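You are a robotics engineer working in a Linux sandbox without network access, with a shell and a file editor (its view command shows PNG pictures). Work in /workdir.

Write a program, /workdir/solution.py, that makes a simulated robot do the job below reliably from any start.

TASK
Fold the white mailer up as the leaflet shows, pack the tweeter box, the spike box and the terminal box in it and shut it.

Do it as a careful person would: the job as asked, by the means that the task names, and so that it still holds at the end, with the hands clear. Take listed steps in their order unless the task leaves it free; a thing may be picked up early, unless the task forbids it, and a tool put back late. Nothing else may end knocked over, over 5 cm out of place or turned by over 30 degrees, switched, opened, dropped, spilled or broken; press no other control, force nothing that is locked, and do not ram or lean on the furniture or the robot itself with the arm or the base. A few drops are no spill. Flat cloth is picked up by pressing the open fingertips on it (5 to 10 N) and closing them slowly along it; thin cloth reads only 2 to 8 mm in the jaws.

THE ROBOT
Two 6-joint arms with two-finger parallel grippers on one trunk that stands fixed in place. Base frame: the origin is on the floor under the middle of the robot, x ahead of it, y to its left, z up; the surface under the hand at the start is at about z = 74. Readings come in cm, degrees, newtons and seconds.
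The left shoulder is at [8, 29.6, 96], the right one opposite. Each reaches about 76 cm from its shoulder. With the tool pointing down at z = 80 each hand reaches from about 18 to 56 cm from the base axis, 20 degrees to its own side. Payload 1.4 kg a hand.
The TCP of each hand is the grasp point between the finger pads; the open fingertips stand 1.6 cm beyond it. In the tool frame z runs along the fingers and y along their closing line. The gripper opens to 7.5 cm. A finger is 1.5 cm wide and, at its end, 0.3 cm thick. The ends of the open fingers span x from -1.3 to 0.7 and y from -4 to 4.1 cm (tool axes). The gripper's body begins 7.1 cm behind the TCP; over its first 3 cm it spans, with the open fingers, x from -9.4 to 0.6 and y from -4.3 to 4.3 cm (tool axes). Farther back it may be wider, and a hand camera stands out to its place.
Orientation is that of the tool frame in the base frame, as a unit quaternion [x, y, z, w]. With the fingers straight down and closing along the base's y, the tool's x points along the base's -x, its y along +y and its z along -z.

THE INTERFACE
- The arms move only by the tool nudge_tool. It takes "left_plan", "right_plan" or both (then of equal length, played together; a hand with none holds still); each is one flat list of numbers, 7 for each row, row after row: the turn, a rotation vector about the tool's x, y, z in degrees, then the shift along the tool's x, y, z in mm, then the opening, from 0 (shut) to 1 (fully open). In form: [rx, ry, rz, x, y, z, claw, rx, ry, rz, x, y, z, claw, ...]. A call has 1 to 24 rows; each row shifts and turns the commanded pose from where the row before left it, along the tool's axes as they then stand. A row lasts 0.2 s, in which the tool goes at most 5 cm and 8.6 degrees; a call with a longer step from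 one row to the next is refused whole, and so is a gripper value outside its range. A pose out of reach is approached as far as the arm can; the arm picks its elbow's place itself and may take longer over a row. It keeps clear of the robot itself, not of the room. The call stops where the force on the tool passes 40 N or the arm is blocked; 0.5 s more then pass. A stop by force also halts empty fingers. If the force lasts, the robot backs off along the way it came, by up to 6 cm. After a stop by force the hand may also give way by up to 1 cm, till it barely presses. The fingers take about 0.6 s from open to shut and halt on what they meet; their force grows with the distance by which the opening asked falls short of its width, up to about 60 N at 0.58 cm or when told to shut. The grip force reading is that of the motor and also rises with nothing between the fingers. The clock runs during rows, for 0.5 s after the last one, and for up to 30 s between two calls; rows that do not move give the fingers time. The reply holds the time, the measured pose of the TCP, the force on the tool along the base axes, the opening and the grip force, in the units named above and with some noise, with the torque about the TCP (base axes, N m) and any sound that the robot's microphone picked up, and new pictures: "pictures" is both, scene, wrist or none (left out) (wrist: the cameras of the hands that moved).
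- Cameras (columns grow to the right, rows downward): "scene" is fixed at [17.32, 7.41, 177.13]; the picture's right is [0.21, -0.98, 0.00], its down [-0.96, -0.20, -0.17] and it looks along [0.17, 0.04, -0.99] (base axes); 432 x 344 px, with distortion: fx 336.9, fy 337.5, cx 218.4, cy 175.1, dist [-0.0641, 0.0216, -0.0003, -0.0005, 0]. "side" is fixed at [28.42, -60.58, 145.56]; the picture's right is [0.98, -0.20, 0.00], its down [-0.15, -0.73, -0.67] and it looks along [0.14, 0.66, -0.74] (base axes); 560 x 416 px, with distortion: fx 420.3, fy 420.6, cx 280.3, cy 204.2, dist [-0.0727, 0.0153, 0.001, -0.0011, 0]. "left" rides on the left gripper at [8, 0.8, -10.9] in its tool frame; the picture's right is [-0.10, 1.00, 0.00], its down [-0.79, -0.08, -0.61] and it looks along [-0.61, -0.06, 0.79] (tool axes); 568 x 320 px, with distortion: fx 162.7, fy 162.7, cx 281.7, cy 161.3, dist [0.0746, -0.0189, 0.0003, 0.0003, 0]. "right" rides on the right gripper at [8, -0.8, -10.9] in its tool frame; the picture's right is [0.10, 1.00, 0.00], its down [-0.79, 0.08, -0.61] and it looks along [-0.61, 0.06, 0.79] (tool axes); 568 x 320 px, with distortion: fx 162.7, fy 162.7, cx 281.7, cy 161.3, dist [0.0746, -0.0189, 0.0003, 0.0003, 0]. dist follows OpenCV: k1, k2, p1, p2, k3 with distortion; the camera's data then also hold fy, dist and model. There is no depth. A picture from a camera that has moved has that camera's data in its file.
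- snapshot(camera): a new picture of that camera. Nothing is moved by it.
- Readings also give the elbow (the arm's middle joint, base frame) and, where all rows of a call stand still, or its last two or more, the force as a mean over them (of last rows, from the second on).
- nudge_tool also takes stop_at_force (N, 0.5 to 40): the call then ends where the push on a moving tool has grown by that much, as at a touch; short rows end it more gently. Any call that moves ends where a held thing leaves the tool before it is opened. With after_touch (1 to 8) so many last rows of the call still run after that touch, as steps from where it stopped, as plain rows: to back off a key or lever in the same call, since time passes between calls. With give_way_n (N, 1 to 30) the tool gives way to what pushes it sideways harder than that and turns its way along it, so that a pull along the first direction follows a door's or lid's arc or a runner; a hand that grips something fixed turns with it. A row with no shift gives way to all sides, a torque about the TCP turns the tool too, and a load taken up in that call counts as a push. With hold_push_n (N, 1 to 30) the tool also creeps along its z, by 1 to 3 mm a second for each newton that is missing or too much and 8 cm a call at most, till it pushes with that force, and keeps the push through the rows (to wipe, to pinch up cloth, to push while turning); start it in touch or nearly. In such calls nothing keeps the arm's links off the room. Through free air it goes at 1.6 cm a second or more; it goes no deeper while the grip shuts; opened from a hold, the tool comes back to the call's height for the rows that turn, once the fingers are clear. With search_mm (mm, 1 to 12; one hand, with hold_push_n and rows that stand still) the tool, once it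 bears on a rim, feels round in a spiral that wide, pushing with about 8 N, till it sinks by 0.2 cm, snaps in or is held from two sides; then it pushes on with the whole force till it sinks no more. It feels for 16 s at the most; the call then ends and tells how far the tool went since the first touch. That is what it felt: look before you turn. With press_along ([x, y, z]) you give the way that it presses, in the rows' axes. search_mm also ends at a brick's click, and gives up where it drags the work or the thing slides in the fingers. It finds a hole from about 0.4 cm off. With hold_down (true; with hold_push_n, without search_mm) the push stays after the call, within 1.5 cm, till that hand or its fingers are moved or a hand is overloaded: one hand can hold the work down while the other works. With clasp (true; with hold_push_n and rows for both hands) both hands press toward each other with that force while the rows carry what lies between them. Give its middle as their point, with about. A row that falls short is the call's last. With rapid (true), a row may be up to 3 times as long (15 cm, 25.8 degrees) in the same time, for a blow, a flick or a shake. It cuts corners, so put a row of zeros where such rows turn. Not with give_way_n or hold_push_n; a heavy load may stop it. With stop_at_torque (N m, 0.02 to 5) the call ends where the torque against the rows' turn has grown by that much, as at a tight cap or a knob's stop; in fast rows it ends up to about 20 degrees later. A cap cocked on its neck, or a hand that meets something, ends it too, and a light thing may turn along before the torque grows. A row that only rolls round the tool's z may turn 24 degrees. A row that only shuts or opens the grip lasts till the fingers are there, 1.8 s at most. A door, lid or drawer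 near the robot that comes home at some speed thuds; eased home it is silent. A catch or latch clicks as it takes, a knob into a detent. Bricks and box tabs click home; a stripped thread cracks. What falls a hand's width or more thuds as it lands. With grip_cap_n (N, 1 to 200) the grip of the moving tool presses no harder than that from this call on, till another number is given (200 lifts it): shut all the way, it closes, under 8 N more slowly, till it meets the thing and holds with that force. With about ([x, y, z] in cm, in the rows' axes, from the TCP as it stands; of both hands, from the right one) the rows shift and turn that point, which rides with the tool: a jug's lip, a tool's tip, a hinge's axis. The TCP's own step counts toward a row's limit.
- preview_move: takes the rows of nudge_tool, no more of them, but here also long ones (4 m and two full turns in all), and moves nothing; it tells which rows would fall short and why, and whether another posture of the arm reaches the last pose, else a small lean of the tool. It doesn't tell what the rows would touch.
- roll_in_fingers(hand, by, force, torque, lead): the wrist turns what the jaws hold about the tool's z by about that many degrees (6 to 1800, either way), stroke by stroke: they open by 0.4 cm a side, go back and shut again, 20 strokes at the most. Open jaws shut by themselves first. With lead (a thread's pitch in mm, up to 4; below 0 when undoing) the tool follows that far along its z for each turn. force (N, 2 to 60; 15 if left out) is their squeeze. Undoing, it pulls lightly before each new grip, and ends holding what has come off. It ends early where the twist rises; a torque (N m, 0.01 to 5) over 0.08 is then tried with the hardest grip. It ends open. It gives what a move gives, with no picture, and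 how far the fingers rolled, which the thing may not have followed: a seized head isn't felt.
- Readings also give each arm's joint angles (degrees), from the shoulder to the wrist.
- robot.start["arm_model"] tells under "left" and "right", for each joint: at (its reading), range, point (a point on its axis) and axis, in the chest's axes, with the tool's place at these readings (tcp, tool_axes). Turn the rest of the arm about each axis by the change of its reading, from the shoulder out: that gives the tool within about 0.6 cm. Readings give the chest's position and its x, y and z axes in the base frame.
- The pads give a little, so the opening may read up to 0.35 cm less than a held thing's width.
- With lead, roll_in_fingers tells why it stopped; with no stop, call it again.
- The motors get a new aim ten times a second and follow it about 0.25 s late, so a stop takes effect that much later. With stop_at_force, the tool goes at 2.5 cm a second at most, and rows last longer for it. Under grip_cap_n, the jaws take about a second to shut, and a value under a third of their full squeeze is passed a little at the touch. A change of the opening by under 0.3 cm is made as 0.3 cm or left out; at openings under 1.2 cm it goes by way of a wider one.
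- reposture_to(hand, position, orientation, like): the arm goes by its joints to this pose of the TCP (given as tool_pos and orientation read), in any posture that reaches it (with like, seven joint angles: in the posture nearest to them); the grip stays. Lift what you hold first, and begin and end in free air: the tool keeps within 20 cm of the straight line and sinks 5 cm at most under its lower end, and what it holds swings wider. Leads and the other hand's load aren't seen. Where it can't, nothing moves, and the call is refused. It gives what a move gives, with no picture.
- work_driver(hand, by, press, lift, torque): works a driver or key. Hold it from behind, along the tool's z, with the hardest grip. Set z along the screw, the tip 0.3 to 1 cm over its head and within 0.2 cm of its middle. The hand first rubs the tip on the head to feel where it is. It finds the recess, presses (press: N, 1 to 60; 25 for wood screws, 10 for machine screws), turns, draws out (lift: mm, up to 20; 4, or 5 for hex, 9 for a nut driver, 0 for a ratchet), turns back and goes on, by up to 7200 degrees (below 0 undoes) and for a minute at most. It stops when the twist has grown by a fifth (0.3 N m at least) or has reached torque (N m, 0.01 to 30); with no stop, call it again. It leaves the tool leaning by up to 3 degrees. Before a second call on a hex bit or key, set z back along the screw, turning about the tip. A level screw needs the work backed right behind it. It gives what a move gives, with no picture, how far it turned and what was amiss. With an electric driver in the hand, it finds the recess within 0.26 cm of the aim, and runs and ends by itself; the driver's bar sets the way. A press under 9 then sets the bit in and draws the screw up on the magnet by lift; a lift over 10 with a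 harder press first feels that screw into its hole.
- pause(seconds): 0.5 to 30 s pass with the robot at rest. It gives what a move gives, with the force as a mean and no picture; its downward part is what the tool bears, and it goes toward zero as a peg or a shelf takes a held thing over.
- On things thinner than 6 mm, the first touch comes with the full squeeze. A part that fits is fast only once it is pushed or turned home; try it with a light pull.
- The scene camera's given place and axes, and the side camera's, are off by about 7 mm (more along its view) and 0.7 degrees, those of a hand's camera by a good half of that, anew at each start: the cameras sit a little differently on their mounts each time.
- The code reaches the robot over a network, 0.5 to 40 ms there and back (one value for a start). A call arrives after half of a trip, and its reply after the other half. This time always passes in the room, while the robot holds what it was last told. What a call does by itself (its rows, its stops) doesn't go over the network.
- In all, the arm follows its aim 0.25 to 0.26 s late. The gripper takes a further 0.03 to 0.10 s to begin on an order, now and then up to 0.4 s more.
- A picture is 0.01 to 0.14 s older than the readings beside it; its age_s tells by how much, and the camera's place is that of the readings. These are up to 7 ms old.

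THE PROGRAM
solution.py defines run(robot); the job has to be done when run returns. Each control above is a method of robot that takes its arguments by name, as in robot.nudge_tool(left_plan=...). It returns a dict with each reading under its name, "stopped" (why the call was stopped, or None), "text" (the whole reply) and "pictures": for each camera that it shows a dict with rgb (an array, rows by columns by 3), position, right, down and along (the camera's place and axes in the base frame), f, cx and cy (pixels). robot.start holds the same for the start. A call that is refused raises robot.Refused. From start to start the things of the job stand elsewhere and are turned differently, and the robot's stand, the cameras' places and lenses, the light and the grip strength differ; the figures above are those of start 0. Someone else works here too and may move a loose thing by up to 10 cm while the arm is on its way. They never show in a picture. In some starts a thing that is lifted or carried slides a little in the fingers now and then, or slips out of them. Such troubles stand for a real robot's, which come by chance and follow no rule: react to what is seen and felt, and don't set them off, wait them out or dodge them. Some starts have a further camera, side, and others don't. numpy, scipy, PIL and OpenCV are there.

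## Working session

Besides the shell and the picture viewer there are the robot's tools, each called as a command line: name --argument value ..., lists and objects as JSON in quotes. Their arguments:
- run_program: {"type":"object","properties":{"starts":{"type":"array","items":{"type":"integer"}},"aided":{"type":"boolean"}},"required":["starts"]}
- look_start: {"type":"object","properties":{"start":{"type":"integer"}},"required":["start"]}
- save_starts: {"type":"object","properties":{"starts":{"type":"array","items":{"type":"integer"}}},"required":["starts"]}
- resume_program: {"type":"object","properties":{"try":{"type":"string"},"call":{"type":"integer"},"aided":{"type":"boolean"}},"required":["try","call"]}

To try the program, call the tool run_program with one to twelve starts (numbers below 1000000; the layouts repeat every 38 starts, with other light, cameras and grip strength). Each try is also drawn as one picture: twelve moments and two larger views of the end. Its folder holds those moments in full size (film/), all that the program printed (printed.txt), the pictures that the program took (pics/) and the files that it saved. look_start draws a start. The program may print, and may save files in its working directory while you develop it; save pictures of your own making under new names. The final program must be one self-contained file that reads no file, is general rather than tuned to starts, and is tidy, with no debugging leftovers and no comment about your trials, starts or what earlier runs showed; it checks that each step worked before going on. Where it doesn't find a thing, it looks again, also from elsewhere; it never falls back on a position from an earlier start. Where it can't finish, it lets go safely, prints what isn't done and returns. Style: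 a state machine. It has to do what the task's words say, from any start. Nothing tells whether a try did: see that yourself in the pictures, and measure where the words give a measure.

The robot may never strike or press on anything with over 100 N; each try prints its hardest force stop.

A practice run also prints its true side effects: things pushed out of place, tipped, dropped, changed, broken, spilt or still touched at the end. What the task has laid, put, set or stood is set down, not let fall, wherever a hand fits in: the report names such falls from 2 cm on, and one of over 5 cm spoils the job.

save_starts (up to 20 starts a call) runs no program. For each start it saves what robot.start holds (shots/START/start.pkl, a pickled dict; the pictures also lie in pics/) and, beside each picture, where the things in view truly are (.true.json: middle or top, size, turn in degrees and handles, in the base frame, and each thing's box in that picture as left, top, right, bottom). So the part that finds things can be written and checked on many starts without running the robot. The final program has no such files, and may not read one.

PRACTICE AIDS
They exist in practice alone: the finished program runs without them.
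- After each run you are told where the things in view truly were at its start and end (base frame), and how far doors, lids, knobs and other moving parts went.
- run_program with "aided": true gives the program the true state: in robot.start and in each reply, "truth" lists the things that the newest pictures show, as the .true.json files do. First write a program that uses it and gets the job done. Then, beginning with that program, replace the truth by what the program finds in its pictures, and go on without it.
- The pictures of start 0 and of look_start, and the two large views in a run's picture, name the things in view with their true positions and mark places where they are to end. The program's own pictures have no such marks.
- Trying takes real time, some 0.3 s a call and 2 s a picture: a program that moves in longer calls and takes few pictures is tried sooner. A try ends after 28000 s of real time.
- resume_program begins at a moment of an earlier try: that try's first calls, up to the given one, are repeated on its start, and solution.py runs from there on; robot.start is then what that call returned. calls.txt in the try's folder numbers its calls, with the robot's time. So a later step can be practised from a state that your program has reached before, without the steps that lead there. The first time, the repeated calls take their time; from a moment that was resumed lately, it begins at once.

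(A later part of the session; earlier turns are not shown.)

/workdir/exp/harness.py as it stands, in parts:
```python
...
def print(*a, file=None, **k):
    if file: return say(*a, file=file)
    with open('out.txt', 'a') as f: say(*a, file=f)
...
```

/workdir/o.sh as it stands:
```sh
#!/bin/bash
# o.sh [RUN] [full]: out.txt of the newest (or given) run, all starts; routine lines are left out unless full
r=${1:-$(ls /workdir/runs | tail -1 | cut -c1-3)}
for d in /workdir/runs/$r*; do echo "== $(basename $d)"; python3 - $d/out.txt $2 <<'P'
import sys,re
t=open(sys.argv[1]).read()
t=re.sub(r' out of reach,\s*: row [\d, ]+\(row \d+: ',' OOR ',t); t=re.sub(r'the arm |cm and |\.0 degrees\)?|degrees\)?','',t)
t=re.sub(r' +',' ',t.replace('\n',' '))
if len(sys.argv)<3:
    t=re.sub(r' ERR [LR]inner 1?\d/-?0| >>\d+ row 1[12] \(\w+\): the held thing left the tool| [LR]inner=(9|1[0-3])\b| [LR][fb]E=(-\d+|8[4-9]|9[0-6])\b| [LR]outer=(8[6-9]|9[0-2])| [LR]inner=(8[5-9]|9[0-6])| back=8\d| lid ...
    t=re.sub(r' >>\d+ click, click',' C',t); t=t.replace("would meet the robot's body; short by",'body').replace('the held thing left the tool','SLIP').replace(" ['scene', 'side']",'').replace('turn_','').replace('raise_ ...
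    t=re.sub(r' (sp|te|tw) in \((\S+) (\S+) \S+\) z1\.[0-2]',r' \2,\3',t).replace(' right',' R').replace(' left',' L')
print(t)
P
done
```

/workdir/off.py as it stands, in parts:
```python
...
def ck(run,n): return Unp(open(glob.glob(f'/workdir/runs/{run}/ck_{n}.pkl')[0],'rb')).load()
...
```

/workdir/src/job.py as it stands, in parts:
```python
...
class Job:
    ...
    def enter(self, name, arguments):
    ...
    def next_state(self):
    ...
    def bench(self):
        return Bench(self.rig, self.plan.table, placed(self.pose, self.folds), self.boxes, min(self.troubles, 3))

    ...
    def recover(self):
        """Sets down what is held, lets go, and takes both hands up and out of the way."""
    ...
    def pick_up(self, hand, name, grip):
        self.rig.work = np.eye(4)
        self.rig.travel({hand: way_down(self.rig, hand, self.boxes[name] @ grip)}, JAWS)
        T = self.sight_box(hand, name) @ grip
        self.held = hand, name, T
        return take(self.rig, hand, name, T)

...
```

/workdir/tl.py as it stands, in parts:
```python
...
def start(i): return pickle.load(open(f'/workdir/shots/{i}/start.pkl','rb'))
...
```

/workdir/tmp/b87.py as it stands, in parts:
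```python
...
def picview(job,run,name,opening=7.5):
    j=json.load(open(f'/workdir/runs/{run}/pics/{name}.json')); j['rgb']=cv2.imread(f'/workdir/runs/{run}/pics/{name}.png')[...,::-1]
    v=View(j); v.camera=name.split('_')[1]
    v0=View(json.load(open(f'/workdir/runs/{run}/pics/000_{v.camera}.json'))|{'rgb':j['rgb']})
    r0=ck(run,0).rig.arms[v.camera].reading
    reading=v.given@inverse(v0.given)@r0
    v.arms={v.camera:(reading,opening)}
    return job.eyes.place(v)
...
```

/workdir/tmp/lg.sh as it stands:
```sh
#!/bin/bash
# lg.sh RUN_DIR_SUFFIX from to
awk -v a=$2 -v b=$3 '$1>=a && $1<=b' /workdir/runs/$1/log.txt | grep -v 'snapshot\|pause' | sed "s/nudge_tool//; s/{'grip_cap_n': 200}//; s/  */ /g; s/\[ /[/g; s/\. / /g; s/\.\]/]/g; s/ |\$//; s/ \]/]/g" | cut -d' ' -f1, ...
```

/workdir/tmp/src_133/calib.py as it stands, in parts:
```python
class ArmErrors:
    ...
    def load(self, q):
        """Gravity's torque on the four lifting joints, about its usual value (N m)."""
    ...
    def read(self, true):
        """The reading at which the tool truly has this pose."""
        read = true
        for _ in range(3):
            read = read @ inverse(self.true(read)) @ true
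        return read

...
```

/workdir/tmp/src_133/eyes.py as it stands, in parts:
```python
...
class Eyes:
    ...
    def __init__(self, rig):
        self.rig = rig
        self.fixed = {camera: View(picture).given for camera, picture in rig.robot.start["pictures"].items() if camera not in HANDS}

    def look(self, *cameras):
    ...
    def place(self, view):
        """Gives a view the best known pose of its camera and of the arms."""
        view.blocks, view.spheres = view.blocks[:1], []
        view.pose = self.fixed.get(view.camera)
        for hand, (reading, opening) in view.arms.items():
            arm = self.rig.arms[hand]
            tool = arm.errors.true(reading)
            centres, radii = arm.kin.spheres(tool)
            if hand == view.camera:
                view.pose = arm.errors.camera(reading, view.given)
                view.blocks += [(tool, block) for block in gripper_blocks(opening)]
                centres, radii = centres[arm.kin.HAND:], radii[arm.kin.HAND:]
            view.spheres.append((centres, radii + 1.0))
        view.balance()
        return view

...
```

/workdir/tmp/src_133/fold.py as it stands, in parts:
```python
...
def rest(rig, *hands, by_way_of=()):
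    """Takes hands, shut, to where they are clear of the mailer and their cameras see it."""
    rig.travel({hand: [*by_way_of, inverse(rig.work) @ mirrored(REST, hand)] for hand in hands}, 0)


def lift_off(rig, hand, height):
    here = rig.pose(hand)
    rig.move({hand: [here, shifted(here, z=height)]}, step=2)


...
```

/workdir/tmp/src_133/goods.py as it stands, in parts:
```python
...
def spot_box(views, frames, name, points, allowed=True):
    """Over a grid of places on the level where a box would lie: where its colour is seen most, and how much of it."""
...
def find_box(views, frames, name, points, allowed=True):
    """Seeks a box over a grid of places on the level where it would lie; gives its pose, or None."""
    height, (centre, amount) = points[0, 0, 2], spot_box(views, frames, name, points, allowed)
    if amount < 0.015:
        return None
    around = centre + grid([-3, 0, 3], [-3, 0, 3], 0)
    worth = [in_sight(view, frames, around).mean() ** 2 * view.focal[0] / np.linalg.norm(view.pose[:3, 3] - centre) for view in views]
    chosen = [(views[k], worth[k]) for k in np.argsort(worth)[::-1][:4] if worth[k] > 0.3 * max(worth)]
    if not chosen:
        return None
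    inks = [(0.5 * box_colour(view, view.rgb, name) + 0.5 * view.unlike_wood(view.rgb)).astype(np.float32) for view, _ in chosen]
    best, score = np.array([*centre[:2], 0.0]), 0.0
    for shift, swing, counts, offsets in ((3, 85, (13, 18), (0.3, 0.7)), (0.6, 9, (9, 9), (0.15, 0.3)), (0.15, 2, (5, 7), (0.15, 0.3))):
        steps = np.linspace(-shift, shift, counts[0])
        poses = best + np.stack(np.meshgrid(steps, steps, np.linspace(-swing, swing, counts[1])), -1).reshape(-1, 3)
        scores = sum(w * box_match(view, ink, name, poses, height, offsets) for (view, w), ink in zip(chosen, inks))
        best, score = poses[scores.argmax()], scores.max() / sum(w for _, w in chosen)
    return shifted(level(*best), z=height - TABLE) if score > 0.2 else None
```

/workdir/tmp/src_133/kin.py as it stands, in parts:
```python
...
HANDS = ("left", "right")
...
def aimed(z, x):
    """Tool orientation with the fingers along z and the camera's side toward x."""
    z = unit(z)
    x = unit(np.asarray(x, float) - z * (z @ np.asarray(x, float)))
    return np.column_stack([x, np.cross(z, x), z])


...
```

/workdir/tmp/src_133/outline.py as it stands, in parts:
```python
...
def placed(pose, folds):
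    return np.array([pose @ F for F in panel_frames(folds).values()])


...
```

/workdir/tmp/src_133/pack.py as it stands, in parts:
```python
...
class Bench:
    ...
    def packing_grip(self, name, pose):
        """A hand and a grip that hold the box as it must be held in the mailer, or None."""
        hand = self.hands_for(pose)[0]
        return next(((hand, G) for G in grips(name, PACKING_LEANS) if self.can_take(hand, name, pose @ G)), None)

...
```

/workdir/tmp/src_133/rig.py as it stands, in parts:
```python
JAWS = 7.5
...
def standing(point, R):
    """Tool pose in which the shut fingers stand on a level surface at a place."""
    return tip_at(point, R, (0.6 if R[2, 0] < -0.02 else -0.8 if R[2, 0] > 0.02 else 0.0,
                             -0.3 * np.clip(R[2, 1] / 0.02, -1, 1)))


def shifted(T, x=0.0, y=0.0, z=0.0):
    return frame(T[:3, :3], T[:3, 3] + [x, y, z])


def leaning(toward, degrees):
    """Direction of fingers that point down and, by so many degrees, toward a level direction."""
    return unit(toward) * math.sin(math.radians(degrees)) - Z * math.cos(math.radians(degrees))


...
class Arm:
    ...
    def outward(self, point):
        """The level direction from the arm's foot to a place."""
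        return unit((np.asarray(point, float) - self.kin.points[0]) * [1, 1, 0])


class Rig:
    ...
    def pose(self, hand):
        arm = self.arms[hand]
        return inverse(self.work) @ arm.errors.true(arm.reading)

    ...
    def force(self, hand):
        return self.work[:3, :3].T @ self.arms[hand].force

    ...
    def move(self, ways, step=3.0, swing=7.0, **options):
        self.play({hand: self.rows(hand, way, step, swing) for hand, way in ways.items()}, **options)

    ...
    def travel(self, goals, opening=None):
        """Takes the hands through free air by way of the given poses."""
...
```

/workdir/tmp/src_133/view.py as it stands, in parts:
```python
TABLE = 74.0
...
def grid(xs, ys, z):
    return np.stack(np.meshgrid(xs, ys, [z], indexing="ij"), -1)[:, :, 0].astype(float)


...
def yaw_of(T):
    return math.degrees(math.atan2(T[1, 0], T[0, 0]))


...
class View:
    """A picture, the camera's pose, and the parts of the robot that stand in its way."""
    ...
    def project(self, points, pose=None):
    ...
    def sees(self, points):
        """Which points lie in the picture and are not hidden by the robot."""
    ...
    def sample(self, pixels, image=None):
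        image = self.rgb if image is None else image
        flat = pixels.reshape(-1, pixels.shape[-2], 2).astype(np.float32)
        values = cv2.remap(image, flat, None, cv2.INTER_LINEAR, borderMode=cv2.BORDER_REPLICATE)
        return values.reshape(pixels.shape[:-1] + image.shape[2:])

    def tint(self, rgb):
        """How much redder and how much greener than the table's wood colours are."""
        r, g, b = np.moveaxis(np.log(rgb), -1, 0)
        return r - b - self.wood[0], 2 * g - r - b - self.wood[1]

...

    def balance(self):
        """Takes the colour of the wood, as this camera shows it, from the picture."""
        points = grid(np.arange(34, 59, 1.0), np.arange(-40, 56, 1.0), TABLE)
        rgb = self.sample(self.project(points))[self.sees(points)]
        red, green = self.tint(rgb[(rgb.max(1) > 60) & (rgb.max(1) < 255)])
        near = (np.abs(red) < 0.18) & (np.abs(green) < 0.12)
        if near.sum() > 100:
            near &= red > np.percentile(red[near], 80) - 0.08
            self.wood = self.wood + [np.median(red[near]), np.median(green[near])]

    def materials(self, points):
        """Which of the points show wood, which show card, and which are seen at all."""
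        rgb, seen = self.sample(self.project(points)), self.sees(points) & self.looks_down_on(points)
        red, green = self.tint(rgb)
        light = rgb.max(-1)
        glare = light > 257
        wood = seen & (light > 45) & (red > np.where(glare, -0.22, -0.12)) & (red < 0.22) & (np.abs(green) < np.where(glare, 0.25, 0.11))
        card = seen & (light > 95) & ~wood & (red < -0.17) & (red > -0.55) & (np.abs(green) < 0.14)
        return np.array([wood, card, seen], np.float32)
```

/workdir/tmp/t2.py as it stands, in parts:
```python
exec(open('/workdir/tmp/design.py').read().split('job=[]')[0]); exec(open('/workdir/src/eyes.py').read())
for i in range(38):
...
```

```bash
cd /workdir; python3 - <<'P'
p='src/view.py'; t=open(p).read()
t=t.replace('''    def balance(self):
        """Takes the colour of the wood, as this camera shows it, from the picture."""
''','''    def balance(self, last):
        """Takes the colour of the wood, as this camera shows it, from the picture; if that shows too little, the last known."""
''')
t=t.replace('''            self.wood = self.wood + [np.median(red[near]), np.median(green[near])]
''','''            self.wood = self.wood + [np.median(red[near]), np.median(green[near])]
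        elif last is not None:
            self.wood = last
''')
open(p,'w').write(t)
p='src/eyes.py'; t=open(p).read()
t=t.replace('''        self.rig = rig
        self.fixed''','''        self.rig, self.woods = rig, {}
        self.fixed''')
t=t.replace('''        view.balance()
''','''        view.balance(self.woods.get(view.camera))
        self.woods[view.camera] = view.wood
''')
open(p,'w').write(t)
p='src/goods.py'; t=open(p).read()
t=t.replace("((3, 85, (13, 18), (0.3, 0.7))","((4, 85, (17, 18), (0.3, 0.7))")
open(p,'w').write(t)
P
cat > tmp/b87b.py <<'P'
exec(open('/workdir/tmp/b87.py').read().split("if __name__")[0])
job=ck('142_start87',421); job.eyes.woods={}
for n in ('089_right','129_right','189_right','229_right','456_right','465_right','491_right','493_right','518_right','544_right'):
    v=picview(job,'142_start87',n); 
    name='spike box'; known=job.boxes[name]
    around = known[:3, 3] + grid(np.arange(-12, 12.1, 0.75), np.arange(-12, 12.1, 0.75), 0)
    fr=placed(job.pose,job.folds); f=find_box([v],fr,name,around)
    print(n,v.wood,spot_box([v],fr,name,around)[0], None if f is None else (f[:2,3],yaw_of(f)))
P
python3 tmp/b87b.py
cat > tmp/t92.txt <<'P'
def touch(job, hand, x, y, lean=22):
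    rig = job.rig; rig.work = np.eye(4); out = rig.arms[hand].outward([x, y, 0])
    T = standing([x, y, TABLE], aimed(leaning(out, lean), -out))
    rig.travel({hand: [shifted(T, z=8), shifted(T, z=3)]}, JAWS)
    o = []
    for z in (1.5, 0.5, -0.5, -1.2, -2):
        rig.move({hand: shifted(T, z=z)}, step=1); o.append('%.2f(%.0f)' % (rig.pose(hand)[2, 3] - T[2, 3], rig.force(hand)[2]))
    print('touch', hand, x, y, *o); lift_off(rig, hand, 6); rest(rig, hand)
def MAIN(job):
    job.enter('survey', ())
    while (st := job.next_state())[0] == 'park' and job.rig.n < 200: job.enter(st[0], st[1:])
    for hand, x, y in (('left', 42, 38), ('left', 50, 46), ('left', 28, 30), ('right', 44, -38), ('right', 57, -30), ('right', 30, -33)):
        if all(np.linalg.norm(p[:2, 3] - [x, y]) > 7.5 for p in job.boxes.values()): touch(job, hand, x, y)
    for k in range(3):
        name = 'tweeter box'; hand, grip = job.bench().packing_grip(name, job.boxes[name])
        try:
            job.pick_up(hand, name, grip); print('held', job.rig.arms[hand].opening)
        except Trouble as e: print(e)
        job.recover(); job.look()
P
./dev.sh "$(cat tmp/t92.txt)"
```

```text
089_right [ 0.54 -0.02] [ 47.23 -44.35  74.8 ] None
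129_right [ 0.54 -0.03] [ 57.73 -30.85  74.8 ] (array([ 59.08, -32.65]), -4.333333333333333)
189_right [ 0.54 -0.03] [ 55.48 -32.35  74.8 ] (array([ 59.12, -32.35]), -0.1666666666666667)
229_right [ 0.54 -0.03] [ 55.48 -32.35  74.8 ] (array([ 59.12, -33.35]), -3.0000000000000004)
456_right [ 0.54 -0.03] [ 56.23 -32.35  74.8 ] (array([ 59.15, -32.57]), -1.0833333333333333)
465_right [ 0.54 -0.03] [ 56.23 -32.35  74.8 ] (array([ 59.08, -33.  ]), -3.416666666666666)
491_right [ 0.54 -0.03] [ 56.23 -32.35  74.8 ] (array([ 59.08, -33.  ]), -3.416666666666666)
493_right [ 0.54 -0.03] [ 56.23 -32.35  74.8 ] (array([ 59.08, -33.  ]), -3.416666666666666)
518_right [ 0.41 -0.03] [ 47.23 -44.35  74.8 ] None
544_right [ 0.41 -0.03] [ 56.98 -32.35  74.8 ] (array([ 59.1, -33. ]), -2.75)
```

run_program --starts '[92,87]' --aided true

```text
start 92: the program crashed; ended at 210 s after 221 calls; force stops 0; side effects: none; picture: runs/143_start92/film.png
truly, at the start (base frame, cm): white mailer middle [38.9, -10.4, 74.1], turned 19.0 degrees; tweeter box middle [27.5, 28.0, 74.9], turned -34.0 degrees; white mailer inside top [38.7, -10.0, 74.3], turned 19.0 degrees; spike box middle [24.5, -36.1, 74.8], turned 51.0 degrees; terminal box middle [36.5, -34.0, 74.8], turned 71.0 degrees; white mailer left front ear middle [30.0, -23.4, 74.1], turned to -0.0 degrees (shut 90.0, open 0.0); white mailer left lid wing middle [21.4, 3.6, 74.1], turned to 0.0 degrees (shut 90.0, open 0.0); white mailer left back ear middle [23.8, -5.6, 74.1], turned to 0.0 degrees (shut 90.0, open 0.0); white mailer back wall middle [35.7, -1.3, 74.1], turned to -0.0 degrees (shut 90.0, open 0.0); white mailer lid middle [32.7, 7.6, 74.1], turned to -0.0 degrees (shut 90.0, open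 0.0); white mailer front wall middle [42.0, -19.4, 74.1], turned to 0.0 degrees (shut 90.0, open 0.0); white mailer left outer wall middle [25.6, -14.9, 74.1], turned to -0.0 degrees (shut 90.0, open 0.0); white mailer tuck flap middle [29.7, 16.1, 74.1], turned to -0.0 degrees (shut 90.0, open 0.0); white mailer left wall top middle [21.9, -16.2, 74.1], turned to 0.0 degrees (shut 90.0, open 0.0); white mailer left inner wall middle [18.1, -17.5, 74.1], turned to 0.0 degrees (shut 90.0, open 0.0); white mailer right lid wing middle [43.9, 11.4, 74.1], turned to 0.0 degrees (shut 90.0, open 0.0)
truly, at the end (base frame, cm): white mailer middle [38.9, -10.4, 74.1], turned 19.0 degrees; tweeter box middle [42.3, 46.1, 74.9], turned 24.0 degrees; white mailer inside top [38.7, -10.0, 74.3], turned 19.0 degrees; spike box middle [52.9, -43.2, 74.8], turned 174.0 degrees; terminal box middle [31.2, -43.4, 74.8], turned -28.0 degrees; white mailer tuck flap middle [29.7, 16.1, 74.1], turned to -0.0 degrees (shut 90.0, open 0.0); white mailer left front ear middle [30.0, -23.4, 74.1], turned to -0.0 degrees (shut 90.0, open 0.0); white mailer lid middle [32.7, 7.6, 74.1], turned to -0.0 degrees (shut 90.0, open 0.0); white mailer front wall middle [42.0, -19.4, 74.1], turned to 0.0 degrees (shut 90.0, open 0.0); white mailer right lid wing middle [43.9, 11.4, 74.1], turned to 0.0 degrees (shut 90.0, open 0.0); white mailer left outer wall middle [25.6, -14.9, 74.1], turned to -0.0 degrees (shut 90.0, open 0.0); white mailer left wall top middle [21.9, -16.2, 74.1], turned to 0.0 degrees (shut 90.0, open 0.0); white mailer left lid wing middle [21.4, 3.6, 74.1], turned to 0.0 degrees (shut 90.0, open 0.0); white mailer left inner wall middle [18.1, -17.5, 74.1], turned to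 0.0 degrees (shut 90.0, open 0.0); white mailer right front ear middle [53.9, -15.1, 74.1], turned to -0.0 degrees (shut 90.0, open 0.0); white mailer back wall middle [35.7, -1.3, 74.1], turned to -0.0 degrees (shut 90.0, open 0.0)
truly, parts that move: white mailer left front ear turns from 90 (shut) to 0 (open) degrees: -0 at the start, -0 to -0 on the way, -0 at the end; white mailer left lid wing turns from 90 (shut) to 0 (open) degrees: 0 at the start, 0 to 0 on the way, 0 at the end; white mailer left back ear turns from 90 (shut) to 0 (open) degrees: 0 at the start, 0 to 0 on the way, 0 at the end; white mailer back wall turns from 90 (shut) to 0 (open) degrees: -0 at the start, -0 to -0 on the way, -0 at the end; white mailer lid turns from 90 (shut) to 0 (open) degrees: -0 at the start, -0 to -0 on the way, -0 at the end; white mailer front wall turns from 90 (shut) to 0 (open) degrees: 0 at the start, 0 to 0 on the way, 0 at the end; white mailer left outer wall turns from 90 (shut) to 0 (open) degrees: -0 at the start, -0 to -0 on the way, -0 at the end; white mailer tuck flap turns from 90 (shut) to 0 (open) degrees: -0 at the start, -0 to -0 on the way, -0 at the end
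Traceback (most recent call last):
  File "solution.py", line 2501, in run
    try: MAIN(job); print('DONE'); say('DONE')
         ~~~~^^^^^
  File "solution.py", line 2517, in MAIN
    if all(np.linalg.norm(p[:2, 3] - [x, y]) > 7.5 for p in job.boxes.values()): touch(job, hand, x, y)
                                                                                 ~~~~~^^^^^^^^^^^^^^^^^
  File "solution.py", line 2511, in touch
    rig.move({hand: shifted(T, z=z)}, step=1); o.append('%.2f(%.0f)' % (rig.pose(hand)[2, 3] - T[2, 3], rig.force(hand)[2]))
    ~~~~~~~~^^^^^^^^^^^^^^^^^^^^^^^^^^^^^^^^^
  File "solution.py", line 977, in move
    self.play({hand: self.rows(hand, way, step, swing) for hand, way in ways.items()}, **options)
    ~~~~~~~~~^^^^^^^^^^^^^^^^^^^^^^^^^^^^^^^^^^^^^^^^^^^^^^^^^^^^^^^^^^^^^^^^^^^^^^^^^^^^^^^^^^^^
  File "solution.py", line 974, in play
    raise Trouble(why)
<run_path>.Trouble: the way is out of reach

start 87: the program crashed; ended at 189 s after 215 calls; force stops 0; side effects: none; picture: runs/143_start87/film.png
truly, at the start (base frame, cm): white mailer middle [27.8, 11.0, 74.1], turned -55.0 degrees; tweeter box middle [40.3, 40.3, 74.9], turned 118.0 degrees; white mailer inside top [28.1, 11.2, 74.3], turned -55.0 degrees; spike box middle [31.3, -30.4, 74.8], turned 115.0 degrees; terminal box middle [52.8, -20.7, 74.8], turned -131.0 degrees; white mailer back wall middle [35.7, 16.4, 74.1], turned to -0.0 degrees (shut 90.0, open 0.0); white mailer right front ear middle [27.2, -4.8, 74.1], turned to -0.0 degrees (shut 90.0, open 0.0); white mailer lid middle [43.4, 21.8, 74.1], turned to -0.0 degrees (shut 90.0, open 0.0); white mailer right inner wall middle [40.3, -7.0, 74.1], turned to 0.0 degrees (shut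 90.0, open 0.0); white mailer right wall top middle [38.0, -3.8, 74.1], turned to 0.0 degrees (shut 90.0, open 0.0); white mailer left back ear middle [28.4, 26.7, 74.1], turned to 0.0 degrees (shut 90.0, open 0.0); white mailer right outer wall middle [35.8, -0.5, 74.1], turned to -0.0 degrees (shut 90.0, open 0.0); white mailer left lid wing middle [36.6, 31.6, 74.1], turned to 0.0 degrees (shut 90.0, open 0.0); white mailer right back ear middle [42.7, 5.9, 74.1], turned to 0.0 degrees (shut 90.0, open 0.0); white mailer right lid wing middle [50.2, 11.9, 74.1], turned to 0.0 degrees (shut 90.0, open 0.0); white mailer left outer wall middle [19.8, 22.5, 74.1], turned to -0.0 degrees (shut 90.0, open 0.0)
truly, at the end (base frame, cm): white mailer middle [27.8, 11.0, 74.1], turned -55.0 degrees; tweeter box middle [42.8, 45.8, 74.9], turned 113.0 degrees; white mailer inside top [28.1, 11.2, 74.3], turned -55.0 degrees; spike box middle [59.1, -33.5, 74.8], turned 177.0 degrees; terminal box middle [30.5, -33.3, 74.8], turned 173.0 degrees; white mailer left back ear middle [28.4, 26.7, 74.1], turned to 0.0 degrees (shut 90.0, open 0.0); white mailer left lid wing middle [36.6, 31.6, 74.1], turned to 0.0 degrees (shut 90.0, open 0.0); white mailer left outer wall middle [19.8, 22.5, 74.1], turned to -0.0 degrees (shut 90.0, open 0.0); white mailer left wall top middle [17.6, 25.8, 74.1], turned to 0.0 degrees (shut 90.0, open 0.0); white mailer left inner wall middle [15.4, 29.0, 74.1], turned to 0.0 degrees (shut 90.0, open 0.0); white mailer back wall middle [35.7, 16.4, 74.1], turned to -0.0 degrees (shut 90.0, open 0.0); white mailer lid middle [43.4, 21.8, 74.1], turned to -0.0 degrees (shut 90.0, open 0.0); white mailer left front ear middle [12.9, 16.0,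 74.1], turned to -0.0 degrees (shut 90.0, open 0.0); white mailer tuck flap middle [50.8, 26.9, 74.1], turned to -0.0 degrees (shut 90.0, open 0.0); white mailer front wall middle [20.0, 5.6, 74.1], turned to 0.0 degrees (shut 90.0, open 0.0); white mailer right back ear middle [42.7, 5.9, 74.1], turned to 0.0 degrees (shut 90.0, open 0.0)
truly, parts that move: white mailer back wall turns from 90 (shut) to 0 (open) degrees: -0 at the start, -0 to -0 on the way, -0 at the end; white mailer right front ear turns from 90 (shut) to 0 (open) degrees: -0 at the start, -0 to -0 on the way, -0 at the end; white mailer lid turns from 90 (shut) to 0 (open) degrees: -0 at the start, -0 to -0 on the way, -0 at the end; white mailer right inner wall turns from 90 (shut) to 0 (open) degrees: 0 at the start, 0 to 0 on the way, 0 at the end; white mailer right wall top turns from 90 (shut) to 0 (open) degrees: 0 at the start, 0 to 0 on the way, 0 at the end; white mailer left back ear turns from 90 (shut) to 0 (open) degrees: 0 at the start, 0 to 0 on the way, 0 at the end; white mailer right outer wall turns from 90 (shut) to 0 (open) degrees: -0 at the start, -0 to -0 on the way, -0 at the end; white mailer left lid wing turns from 90 (shut) to 0 (open) degrees: 0 at the start, 0 to 0 on the way, 0 at the end
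Traceback (most recent call last):
  File "solution.py", line 2501, in run
    try: MAIN(job); print('DONE'); say('DONE')
         ~~~~^^^^^
  File "solution.py", line 2517, in MAIN
    if all(np.linalg.norm(p[:2, 3] - [x, y]) > 7.5 for p in job.boxes.values()): touch(job, hand, x, y)
                                                                                 ~~~~~^^^^^^^^^^^^^^^^^
  File "solution.py", line 2511, in touch
    rig.move({hand: shifted(T, z=z)}, step=1); o.append('%.2f(%.0f)' % (rig.pose(hand)[2, 3] - T[2, 3], rig.force(hand)[2]))
    ~~~~~~~~^^^^^^^^^^^^^^^^^^^^^^^^^^^^^^^^^
  File "solution.py", line 977, in move
    self.play({hand: self.rows(hand, way, step, swing) for hand, way in ways.items()}, **options)
    ~~~~~~~~~^^^^^^^^^^^^^^^^^^^^^^^^^^^^^^^^^^^^^^^^^^^^^^^^^^^^^^^^^^^^^^^^^^^^^^^^^^^^^^^^^^^^
  File "solution.py", line 974, in play
    raise Trouble(why)
<run_path>.Trouble: the way is out of reach
```

```bash
cd /workdir; grep -h touch runs/143*/out.txt; cat > tmp/woods.py <<'P'
import pickle,glob,numpy as np
from collections import defaultdict
np.set_printoptions(precision=2,suppress=True,linewidth=170)
for d in sorted(glob.glob('/workdir/runs/142*')+glob.glob('/workdir/runs/133*')+glob.glob('/workdir/runs/129*')+glob.glob('/workdir/runs/104*')):
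    W=defaultdict(list)
    for f in sorted(glob.glob(d+'/look_*.pkl')):
        for v in pickle.load(open(f,'rb'))['views']: W[v['camera']].append(v['wood'])
    print(d[-11:],' '.join('%s %.2f(%.2f..%.2f) %.2f'%(c[0],np.median(np.array(w)[:,0]),np.min(np.array(w)[:,0]),np.max(np.array(w)[:,0]),np.median(np.array(w)[:,1])) for c,w in W.items()))
P
python3 tmp/woods.py
```

```text
touch left 42 38 1.57(1) 0.52(2) -0.04(7) -0.10(11) -0.17(18)
touch left 50 46 1.64(1) 0.65(0) -0.09(4) -0.15(6) -0.22(10)
touch left 42 38 1.49(0) 0.44(0) -0.09(5) -0.17(11) -0.20(19)
touch left 50 46 1.67(2) 0.61(0) -0.05(3) -0.10(6) -0.18(9)
104_start50 s 0.41(0.41..0.41) 0.09 s 0.46(0.46..0.47) 0.10 l 0.38(0.37..0.38) 0.08 r 0.39(0.39..0.40) 0.06
104_start56 s 0.40(0.39..0.41) 0.06 s 0.45(0.44..0.45) 0.03 l 0.49(0.49..0.50) 0.02 r 0.50(0.49..0.51) 0.04
104_start57 s 0.38(0.37..0.38) 0.01 s 0.41(0.40..0.41) -0.01 l 0.33(0.33..0.34) 0.02 r 0.37(0.36..0.37) -0.01
104_start58 s 0.32(0.32..0.33) 0.04 s 0.37(0.37..0.37) 0.04 l 0.36(0.36..0.37) 0.03 r 0.37(0.37..0.38) 0.05
104_start60 s 0.32(0.32..0.33) 0.03 s 0.36(0.36..0.36) 0.03 l 0.41(0.40..0.41) -0.02 r 0.37(0.36..0.38) 0.01
104_start61 s 0.41(0.40..0.42) 0.03 s 0.45(0.44..0.46) 0.03 l 0.37(0.35..0.37) 0.02 r 0.40(0.39..0.40) 0.04
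104_start62 s 0.51(0.51..0.51) 0.00 s 0.44(0.43..0.45) 0.04 l 0.43(0.42..0.43) 0.03 r 0.45(0.45..0.46) 0.02
104_start63 s 0.38(0.38..0.38) 0.03 s 0.36(0.36..0.37) 0.04 l 0.42(0.41..0.42) 0.03 r 0.48(0.48..0.49) 0.02
104_start64 s 0.33(0.32..0.33) 0.01 s 0.38(0.38..0.40) 0.01 l 0.33(0.32..0.34) 0.01 r 0.32(0.32..0.34) -0.00
104_start66 s 0.20(0.20..0.21) 0.02 s 0.33(0.32..0.33) -0.01 l 0.34(0.33..0.34) -0.02 r 0.27(0.27..0.27) -0.01
104_start67 s 0.28(0.28..0.29) 0.00 s 0.35(0.34..0.35) 0.01 l 0.37(0.37..0.38) 0.01 r 0.33(0.33..0.34) 0.03
104_start69 s 0.39(0.38..0.39) 0.06 s 0.53(0.52..0.53) 0.05 l 0.47(0.47..0.48) 0.05 r 0.40(0.40..0.41) 0.03
129_start39 s 0.46(0.46..0.47) 0.06 l 0.47(0.46..0.47) 0.06 r 0.49(0.48..0.50) 0.07
129_start42 s 0.33(0.33..0.34) 0.01 l 0.32(0.31..0.32) -0.01 r 0.36(0.36..0.37) 0.00
129_start43 s 0.47(0.46..0.47) 0.06 l 0.49(0.48..0.49) 0.06 r 0.44(0.43..0.44) 0.07
129_start45 s 0.43(0.42..0.44) 0.06 l 0.41(0.41..0.42) 0.06 r 0.44(0.43..0.44) 0.06
129_start47 s 0.26(0.26..0.27) 0.05 s 0.26(0.25..0.26) 0.08 l 0.34(0.33..0.34) 0.04 r 0.34(0.34..0.35) 0.00
129_start54 s 0.45(0.45..0.46) 0.03 s 0.38(0.37..0.38) 0.04 l 0.37(0.37..0.37) 0.03 r 0.40(0.40..0.41) 0.03
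129_start65 s 0.37(0.36..0.37) 0.03 s 0.40(0.39..0.40) 0.02 l 0.38(0.37..0.38) 0.02 r 0.45(0.44..0.46) 0.05
129_start70 s 0.32(0.31..0.32) 0.07 l 0.26(0.25..0.26) 0.07 r 0.28(0.27..0.30) 0.07
129_start72 s 0.38(0.38..0.39) 0.01 l 0.31(0.30..0.31) 0.01 r 0.31(0.31..0.32) 0.03
129_start73 s 0.46(0.46..0.47) 0.02 l 0.45(0.44..0.45) 0.01 r 0.43(0.43..0.43) 0.01
129_start74 s 0.36(0.36..0.36) -0.01 s 0.41(0.40..0.41) 0.01 l 0.31(0.31..0.32) -0.00 r 0.34(0.33..0.36) -0.01
129_start75 s 0.44(0.43..0.44) 0.06 s 0.39(0.38..0.39) 0.05 l 0.39(0.39..0.40) 0.07 r 0.43(0.43..0.44) 0.06
133_start42 s 0.33(0.33..0.34) 0.01 l 0.32(0.31..0.32) -0.01 r 0.36(0.36..0.37) 0.00
133_start43 s 0.47(0.46..0.47) 0.06 l 0.49(0.48..0.50) 0.06 r 0.44(0.43..0.44) 0.07
133_start47 s 0.26(0.26..0.27) 0.05 s 0.26(0.25..0.26) 0.08 l 0.34(0.34..0.35) 0.04 r 0.34(0.34..0.35) 0.00
133_start68 s 0.37(0.37..0.38) -0.03 s 0.35(0.34..0.35) -0.01 l 0.42(0.41..0.42) -0.00 r 0.36(0.36..0.37) 0.01
133_start71 s 0.33(0.33..0.34) -0.00 s 0.34(0.34..0.35) -0.01 l 0.33(0.33..0.34) -0.02 r 0.37(0.37..0.38) -0.01
133_start73 s 0.46(0.46..0.47) 0.02 l 0.45(0.44..0.45) 0.01 r 0.43(0.42..0.43) 0.01
133_start76 s 0.39(0.39..0.40) 0.03 l 0.47(0.47..0.48) -0.00 r 0.46(0.45..0.47) 0.02
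133_start77 s 0.46(0.45..0.46) 0.01 l 0.39(0.39..0.40) 0.04 r 0.44(0.44..0.45) 0.03
133_start78 s 0.44(0.44..0.45) 0.03 l 0.38(0.37..0.38) 0.03 r 0.42(0.41..0.42) 0.01
133_start79 s 0.35(0.34..0.35) 0.12 s 0.45(0.45..0.46) 0.07 l 0.41(0.40..0.41) 0.07 r 0.45(0.44..0.46) 0.06
133_start82 s 0.43(0.42..0.43) 0.00 s 0.44(0.44..0.45) -0.01 l 0.44(0.43..0.45) -0.00 r 0.43(0.42..0.43) -0.01
133_start83 s 0.43(0.43..0.44) 0.02 s 0.39(0.38..0.39) 0.02 l 0.41(0.40..0.41) 0.00 r 0.40(0.39..0.41) -0.00
142_start47 s 0.26(0.26..0.27) 0.05 s 0.26(0.25..0.26) 0.08 l 0.34(0.34..0.35) 0.04 r 0.34(0.33..0.35) 0.00
142_start83 s 0.43(0.43..0.44) 0.02 s 0.39(0.38..0.39) 0.02 l 0.40(0.40..0.41) 0.00 r 0.40(0.39..0.40) -0.00
142_start84 s 0.48(0.48..0.49) 0.09 s 0.34(0.34..0.34) 0.12 l 0.51(0.50..0.52) 0.09 r 0.52(0.52..0.53) 0.08
142_start85 s 0.47(0.45..0.47) 0.01 l 0.42(0.42..0.43) 0.05 r 0.41(0.40..0.42) 0.03
142_start86 s 0.32(0.32..0.32) 0.02 s 0.30(0.30..0.30) 0.01 l 0.32(0.32..0.32) 0.02 r 0.34(0.34..0.35) 0.02
142_start87 s 0.37(0.36..0.37) 0.02 l 0.36(0.35..0.37) 0.03 r 0.54(0.26..0.54) -0.03
142_start88 s 0.35(0.34..0.35) 0.02 l 0.39(0.38..0.39) -0.00 r 0.40(0.39..0.41) 0.01
142_start89 s 0.40(0.39..0.40) 0.01 s 0.39(0.39..0.39) -0.01 l 0.47(0.46..0.47) -0.01 r 0.43(0.42..0.43) -0.02
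142_start90 s 0.50(0.50..0.51) 0.03 l 0.45(0.44..0.45) 0.06 r 0.42(0.42..0.43) 0.04
142_start91 s 0.38(0.38..0.39) 0.05 l 0.41(0.41..0.41) 0.04 r 0.38(0.38..0.39) 0.05
142_start92 s 0.45(0.45..0.45) 0.10 l 0.49(0.49..0.50) 0.05 r 0.45(0.44..0.45) 0.05
142_start93 s 0.41(0.40..0.41) -0.00 s 0.40(0.39..0.40) 0.01 l 0.42(0.40..0.42) 0.00 r 0.41(0.41..0.42) -0.00
```

```bash
cd /workdir; python3 - <<'P'
p='src/view.py'; t=open(p).read()
a=t.index('    def balance(self'); b=t.index('    def materials')
t=t[:a]+'''    def wood_colour(self):
        """The colour of the wood as this camera shows it: the reddest one that is common on the table."""
        points = grid(np.arange(28, 59, 1.0), np.arange(-35, 56, 1.0), TABLE)
        rgb = self.sample(self.project(points))[self.sees(points)]
        red, green = self.tint(rgb[(rgb.max(1) > 60) & (rgb.max(1) < 255)])
        near = (np.abs(red) < 0.35) & (np.abs(green) < 0.22)
        if near.sum() < 100:
            return self.wood
        near &= red > np.percentile(red[near], 80) - 0.08
        return self.wood + [np.median(red[near]), np.median(green[near])]

'''+t[b:]
open(p,'w').write(t)
p='src/eyes.py'; t=open(p).read()
t=t.replace('''        self.rig, self.woods = rig, {}
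        self.fixed = {camera: View(picture).given for camera, picture in rig.robot.start["pictures"].items() if camera not in HANDS}
''','''        first = {camera: View(picture) for camera, picture in rig.robot.start["pictures"].items()}
        self.rig, self.woods = rig, {camera: view.wood_colour() for camera, view in first.items()}
        self.fixed = {camera: view.given for camera, view in first.items() if camera not in HANDS}
''')
t=t.replace('''        view.balance(self.woods.get(view.camera))
        self.woods[view.camera] = view.wood
''','')
t=t.replace('''        view.pose = self.fixed.get(view.camera)
''','''        view.pose, view.wood = self.fixed.get(view.camera), self.woods[view.camera]
''')
open(p,'w').write(t)
P
cat > tmp/woods2.py <<'P'
exec(open('/workdir/off.py').read())
import json
from collections import defaultdict
E=[]
for d in sorted(glob.glob('/workdir/runs/142*')+glob.glob('/workdir/runs/133*')+glob.glob('/workdir/runs/129*')+glob.glob('/workdir/runs/104*')+glob.glob('/workdir/runs/103*')):
    W=defaultdict(list)
    for f in sorted(glob.glob(d+'/look_*.pkl'))[:8]:
        for v in pickle.load(open(f,'rb'))['views']: W[v['camera']].append(v['wood'])
    for c,w in W.items():
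        j=json.load(open(f'{d}/pics/000_{c}.json')); j['rgb']=cv2.imread(f'{d}/pics/000_{c}.png')[...,::-1]
        e=View(j).wood_colour()-np.median(w,0); E.append(e)
        if np.abs(e).max()>0.015: print(d[-11:],c,e,np.median(w,0))
print(len(E),np.mean(E,0),np.std(E,0))
P
python3 tmp/woods2.py; grep -n "balance" src/*.py exp/harness.py
sed -i "s/('left', 42, 38), ('left', 50, 46), ('left', 28, 30), ('right', 44, -38), ('right', 57, -30), ('right', 30, -33)/('right', 42, -38), /; s/for k in range(3)/for k in range(5)/" tmp/t92.txt; ./dev.sh "$(cat tmp/t92.txt)"
```

```text
/103_start0 side [-0.02 -0.  ] [0.42 0.04]
103_start13 right [-0.02  0.01] [0.29 0.01]
103_start15 left [-0.03  0.  ] [ 0.28 -0.  ]
/103_start3 scene [-0.02  0.  ] [ 0.51 -0.01]
/103_start3 left [-0.02  0.01] [0.36 0.03]
104_start50 right [-0.02  0.01] [0.39 0.06]
104_start58 left [-0.02 -0.  ] [0.36 0.03]
104_start61 left [-0.02  0.  ] [0.36 0.02]
104_start61 right [0.02 0.01] [0.39 0.04]
129_start70 right [-0.02 -0.02] [0.28 0.07]
129_start75 left [-0.02  0.  ] [0.39 0.07]
133_start76 left [-0.02  0.01] [0.47 0.  ]
133_start79 left [-0.02  0.  ] [0.41 0.07]
142_start84 left [-0.03 -0.  ] [0.51 0.09]
142_start85 scene [-0.03 -0.  ] [0.46 0.01]
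142_start85 left [-0.03  0.  ] [0.42 0.05]
142_start87 right [0.02 0.01] [ 0.54 -0.03]
142_start90 left [-0.03 -0.  ] [0.45 0.05]
142_start93 left [-0.02  0.01] [0.42 0.01]
221 [-0.  0.] [0.01 0.  ]
```

run_program --starts '[92]' --aided true

```text
start 92: the program ran to its end; ended at 308 s after 304 calls; force stops 0; side effects: none; picture: runs/144_start92/film.png
truly, at the start (base frame, cm): white mailer middle [38.9, -10.4, 74.1], turned 19.0 degrees; tweeter box middle [27.5, 28.0, 74.9], turned -34.0 degrees; white mailer inside top [38.7, -10.0, 74.3], turned 19.0 degrees; spike box middle [24.5, -36.1, 74.8], turned 51.0 degrees; terminal box middle [36.5, -34.0, 74.8], turned 71.0 degrees; white mailer left front ear middle [30.0, -23.4, 74.1], turned to -0.0 degrees (shut 90.0, open 0.0); white mailer left lid wing middle [21.4, 3.6, 74.1], turned to 0.0 degrees (shut 90.0, open 0.0); white mailer left back ear middle [23.8, -5.6, 74.1], turned to 0.0 degrees (shut 90.0, open 0.0); white mailer back wall middle [35.7, -1.3, 74.1], turned to -0.0 degrees (shut 90.0, open 0.0); white mailer lid middle [32.7, 7.6, 74.1], turned to -0.0 degrees (shut 90.0, open 0.0); white mailer front wall middle [42.0, -19.4, 74.1], turned to 0.0 degrees (shut 90.0, open 0.0); white mailer left outer wall middle [25.6, -14.9, 74.1], turned to -0.0 degrees (shut 90.0, open 0.0); white mailer tuck flap middle [29.7, 16.1, 74.1], turned to -0.0 degrees (shut 90.0, open 0.0); white mailer left wall top middle [21.9, -16.2, 74.1], turned to 0.0 degrees (shut 90.0, open 0.0); white mailer left inner wall middle [18.1, -17.5, 74.1], turned to 0.0 degrees (shut 90.0, open 0.0); white mailer right lid wing middle [43.9, 11.4, 74.1], turned to 0.0 degrees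 (shut 90.0, open 0.0)
truly, at the end (base frame, cm): white mailer middle [38.9, -10.4, 74.1], turned 19.0 degrees; tweeter box middle [41.4, 46.4, 74.9], turned 24.0 degrees; white mailer inside top [38.7, -10.0, 74.3], turned 19.0 degrees; spike box middle [52.9, -43.3, 74.8], turned 176.0 degrees; terminal box middle [30.9, -43.1, 74.8], turned -25.0 degrees; white mailer left front ear middle [30.0, -23.4, 74.1], turned to -0.0 degrees (shut 90.0, open 0.0); white mailer front wall middle [42.0, -19.4, 74.1], turned to 0.0 degrees (shut 90.0, open 0.0); white mailer tuck flap middle [29.7, 16.1, 74.1], turned to -0.0 degrees (shut 90.0, open 0.0); white mailer left outer wall middle [25.6, -14.9, 74.1], turned to -0.0 degrees (shut 90.0, open 0.0); white mailer left wall top middle [21.9, -16.2, 74.1], turned to 0.0 degrees (shut 90.0, open 0.0); white mailer right lid wing middle [43.9, 11.4, 74.1], turned to 0.0 degrees (shut 90.0, open 0.0); white mailer left inner wall middle [18.1, -17.5, 74.1], turned to 0.0 degrees (shut 90.0, open 0.0); white mailer lid middle [32.7, 7.6, 74.1], turned to -0.0 degrees (shut 90.0, open 0.0); white mailer right front ear middle [53.9, -15.1, 74.1], turned to -0.0 degrees (shut 90.0, open 0.0); white mailer left back ear middle [23.8, -5.6, 74.1], turned to 0.0 degrees (shut 90.0, open 0.0); white mailer back wall middle [35.7, -1.3, 74.1], turned to -0.0 degrees (shut 90.0, open 0.0)
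truly, parts that move: white mailer left front ear turns from 90 (shut) to 0 (open) degrees: -0 at the start, -0 to -0 on the way, -0 at the end; white mailer left lid wing turns from 90 (shut) to 0 (open) degrees: 0 at the start, 0 to 0 on the way, 0 at the end; white mailer left back ear turns from 90 (shut) to 0 (open) degrees: 0 at the start, 0 to 0 on the way, 0 at the end; white mailer back wall turns from 90 (shut) to 0 (open) degrees: -0 at the start, -0 to -0 on the way, -0 at the end; white mailer lid turns from 90 (shut) to 0 (open) degrees: -0 at the start, -0 to -0 on the way, -0 at the end; white mailer front wall turns from 90 (shut) to 0 (open) degrees: 0 at the start, 0 to 0 on the way, 0 at the end; white mailer left outer wall turns from 90 (shut) to 0 (open) degrees: -0 at the start, -0 to -0 on the way, -0 at the end; white mailer tuck flap turns from 90 (shut) to 0 (open) degrees: -0 at the start, -0 to -0 on the way, -0 at the end
DONE
```

```bash
cd /workdir; ./o.sh; tmp/lg.sh $(ls runs | tail -1) 185 400 | grep -A1 grip_cap
```

```text
== 144_start92
#0 survey table 17.5 -49.5 58.5 (40.0 -3.0 0) (38.7 -10.3 19) #79 park spike R (53.0 -43.0 165) >>85 R OOR body 0.3 0 >>86 R OOR body 0.6 0 >>87 R OOR body 0.4 0 #119 park terminal R (31.0 -43.0 -27) >>130 row 1 (right): SLIP park: stopped in row 1 (right hand): SLIP te now (30.9 -42.9 -24) #158 park tweeter L (42.0 46.0 24) touch R 42 -38 1.46(0) 0.47(1) -0.06(7) -0.10(12) -0.15(18) held 5.54 held 5.54 held 5.54 held 5.54 held 5.54 DONE t=308 real 457 
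199 {'grip_cap_n': 25} l [42 46.1 74.7] z [21 10] aim [42 46.1 74.9] F [-1 1 2] g 5.5 | 
200 l [41.7 45.9 78] z [21 10] aim [42 46.1 78.4] F [0 1 -1] g 5.5 | 
--
223 {'grip_cap_n': 25} l [42.4 46.4 74.9] z [22 9] aim [42.5 46.5 74.8] F [-2 -1 -0] g 5.5 | 
224 l [42.2 46.2 78] z [21 9] aim [42.5 46.5 78.3] F [1 0 -2] g 5.5 | 
--
246 {'grip_cap_n': 25} l [42.2 46.5 74.9] z [22 10] aim [42.2 46.4 74.9] F [-1 -1 0] g 5.5 | 
247 l [42 46.3 78.1] z [21 9] aim [42.2 46.4 78.4] F [-0 0 -2] g 5.5 | 
--
269 {'grip_cap_n': 25} l [42 46.5 75] z [22 9] aim [42 46.5 74.9] F [0 1 2] g 5.5 | 
270 l [41.8 46.2 78.2] z [21 9] aim [42 46.5 78.4] F [-0 -0 -3] g 5.5 | 
--
291 {'grip_cap_n': 25} l [41 46.2 74.7] z [21 10] aim [41.1 46.3 74.7] F [0 -1 1] g 5.5 | 
292 l [40.8 46.1 78] z [21 10] aim [41.1 46.3 78.2] F [0 0 -3] g 5.5 | 
```

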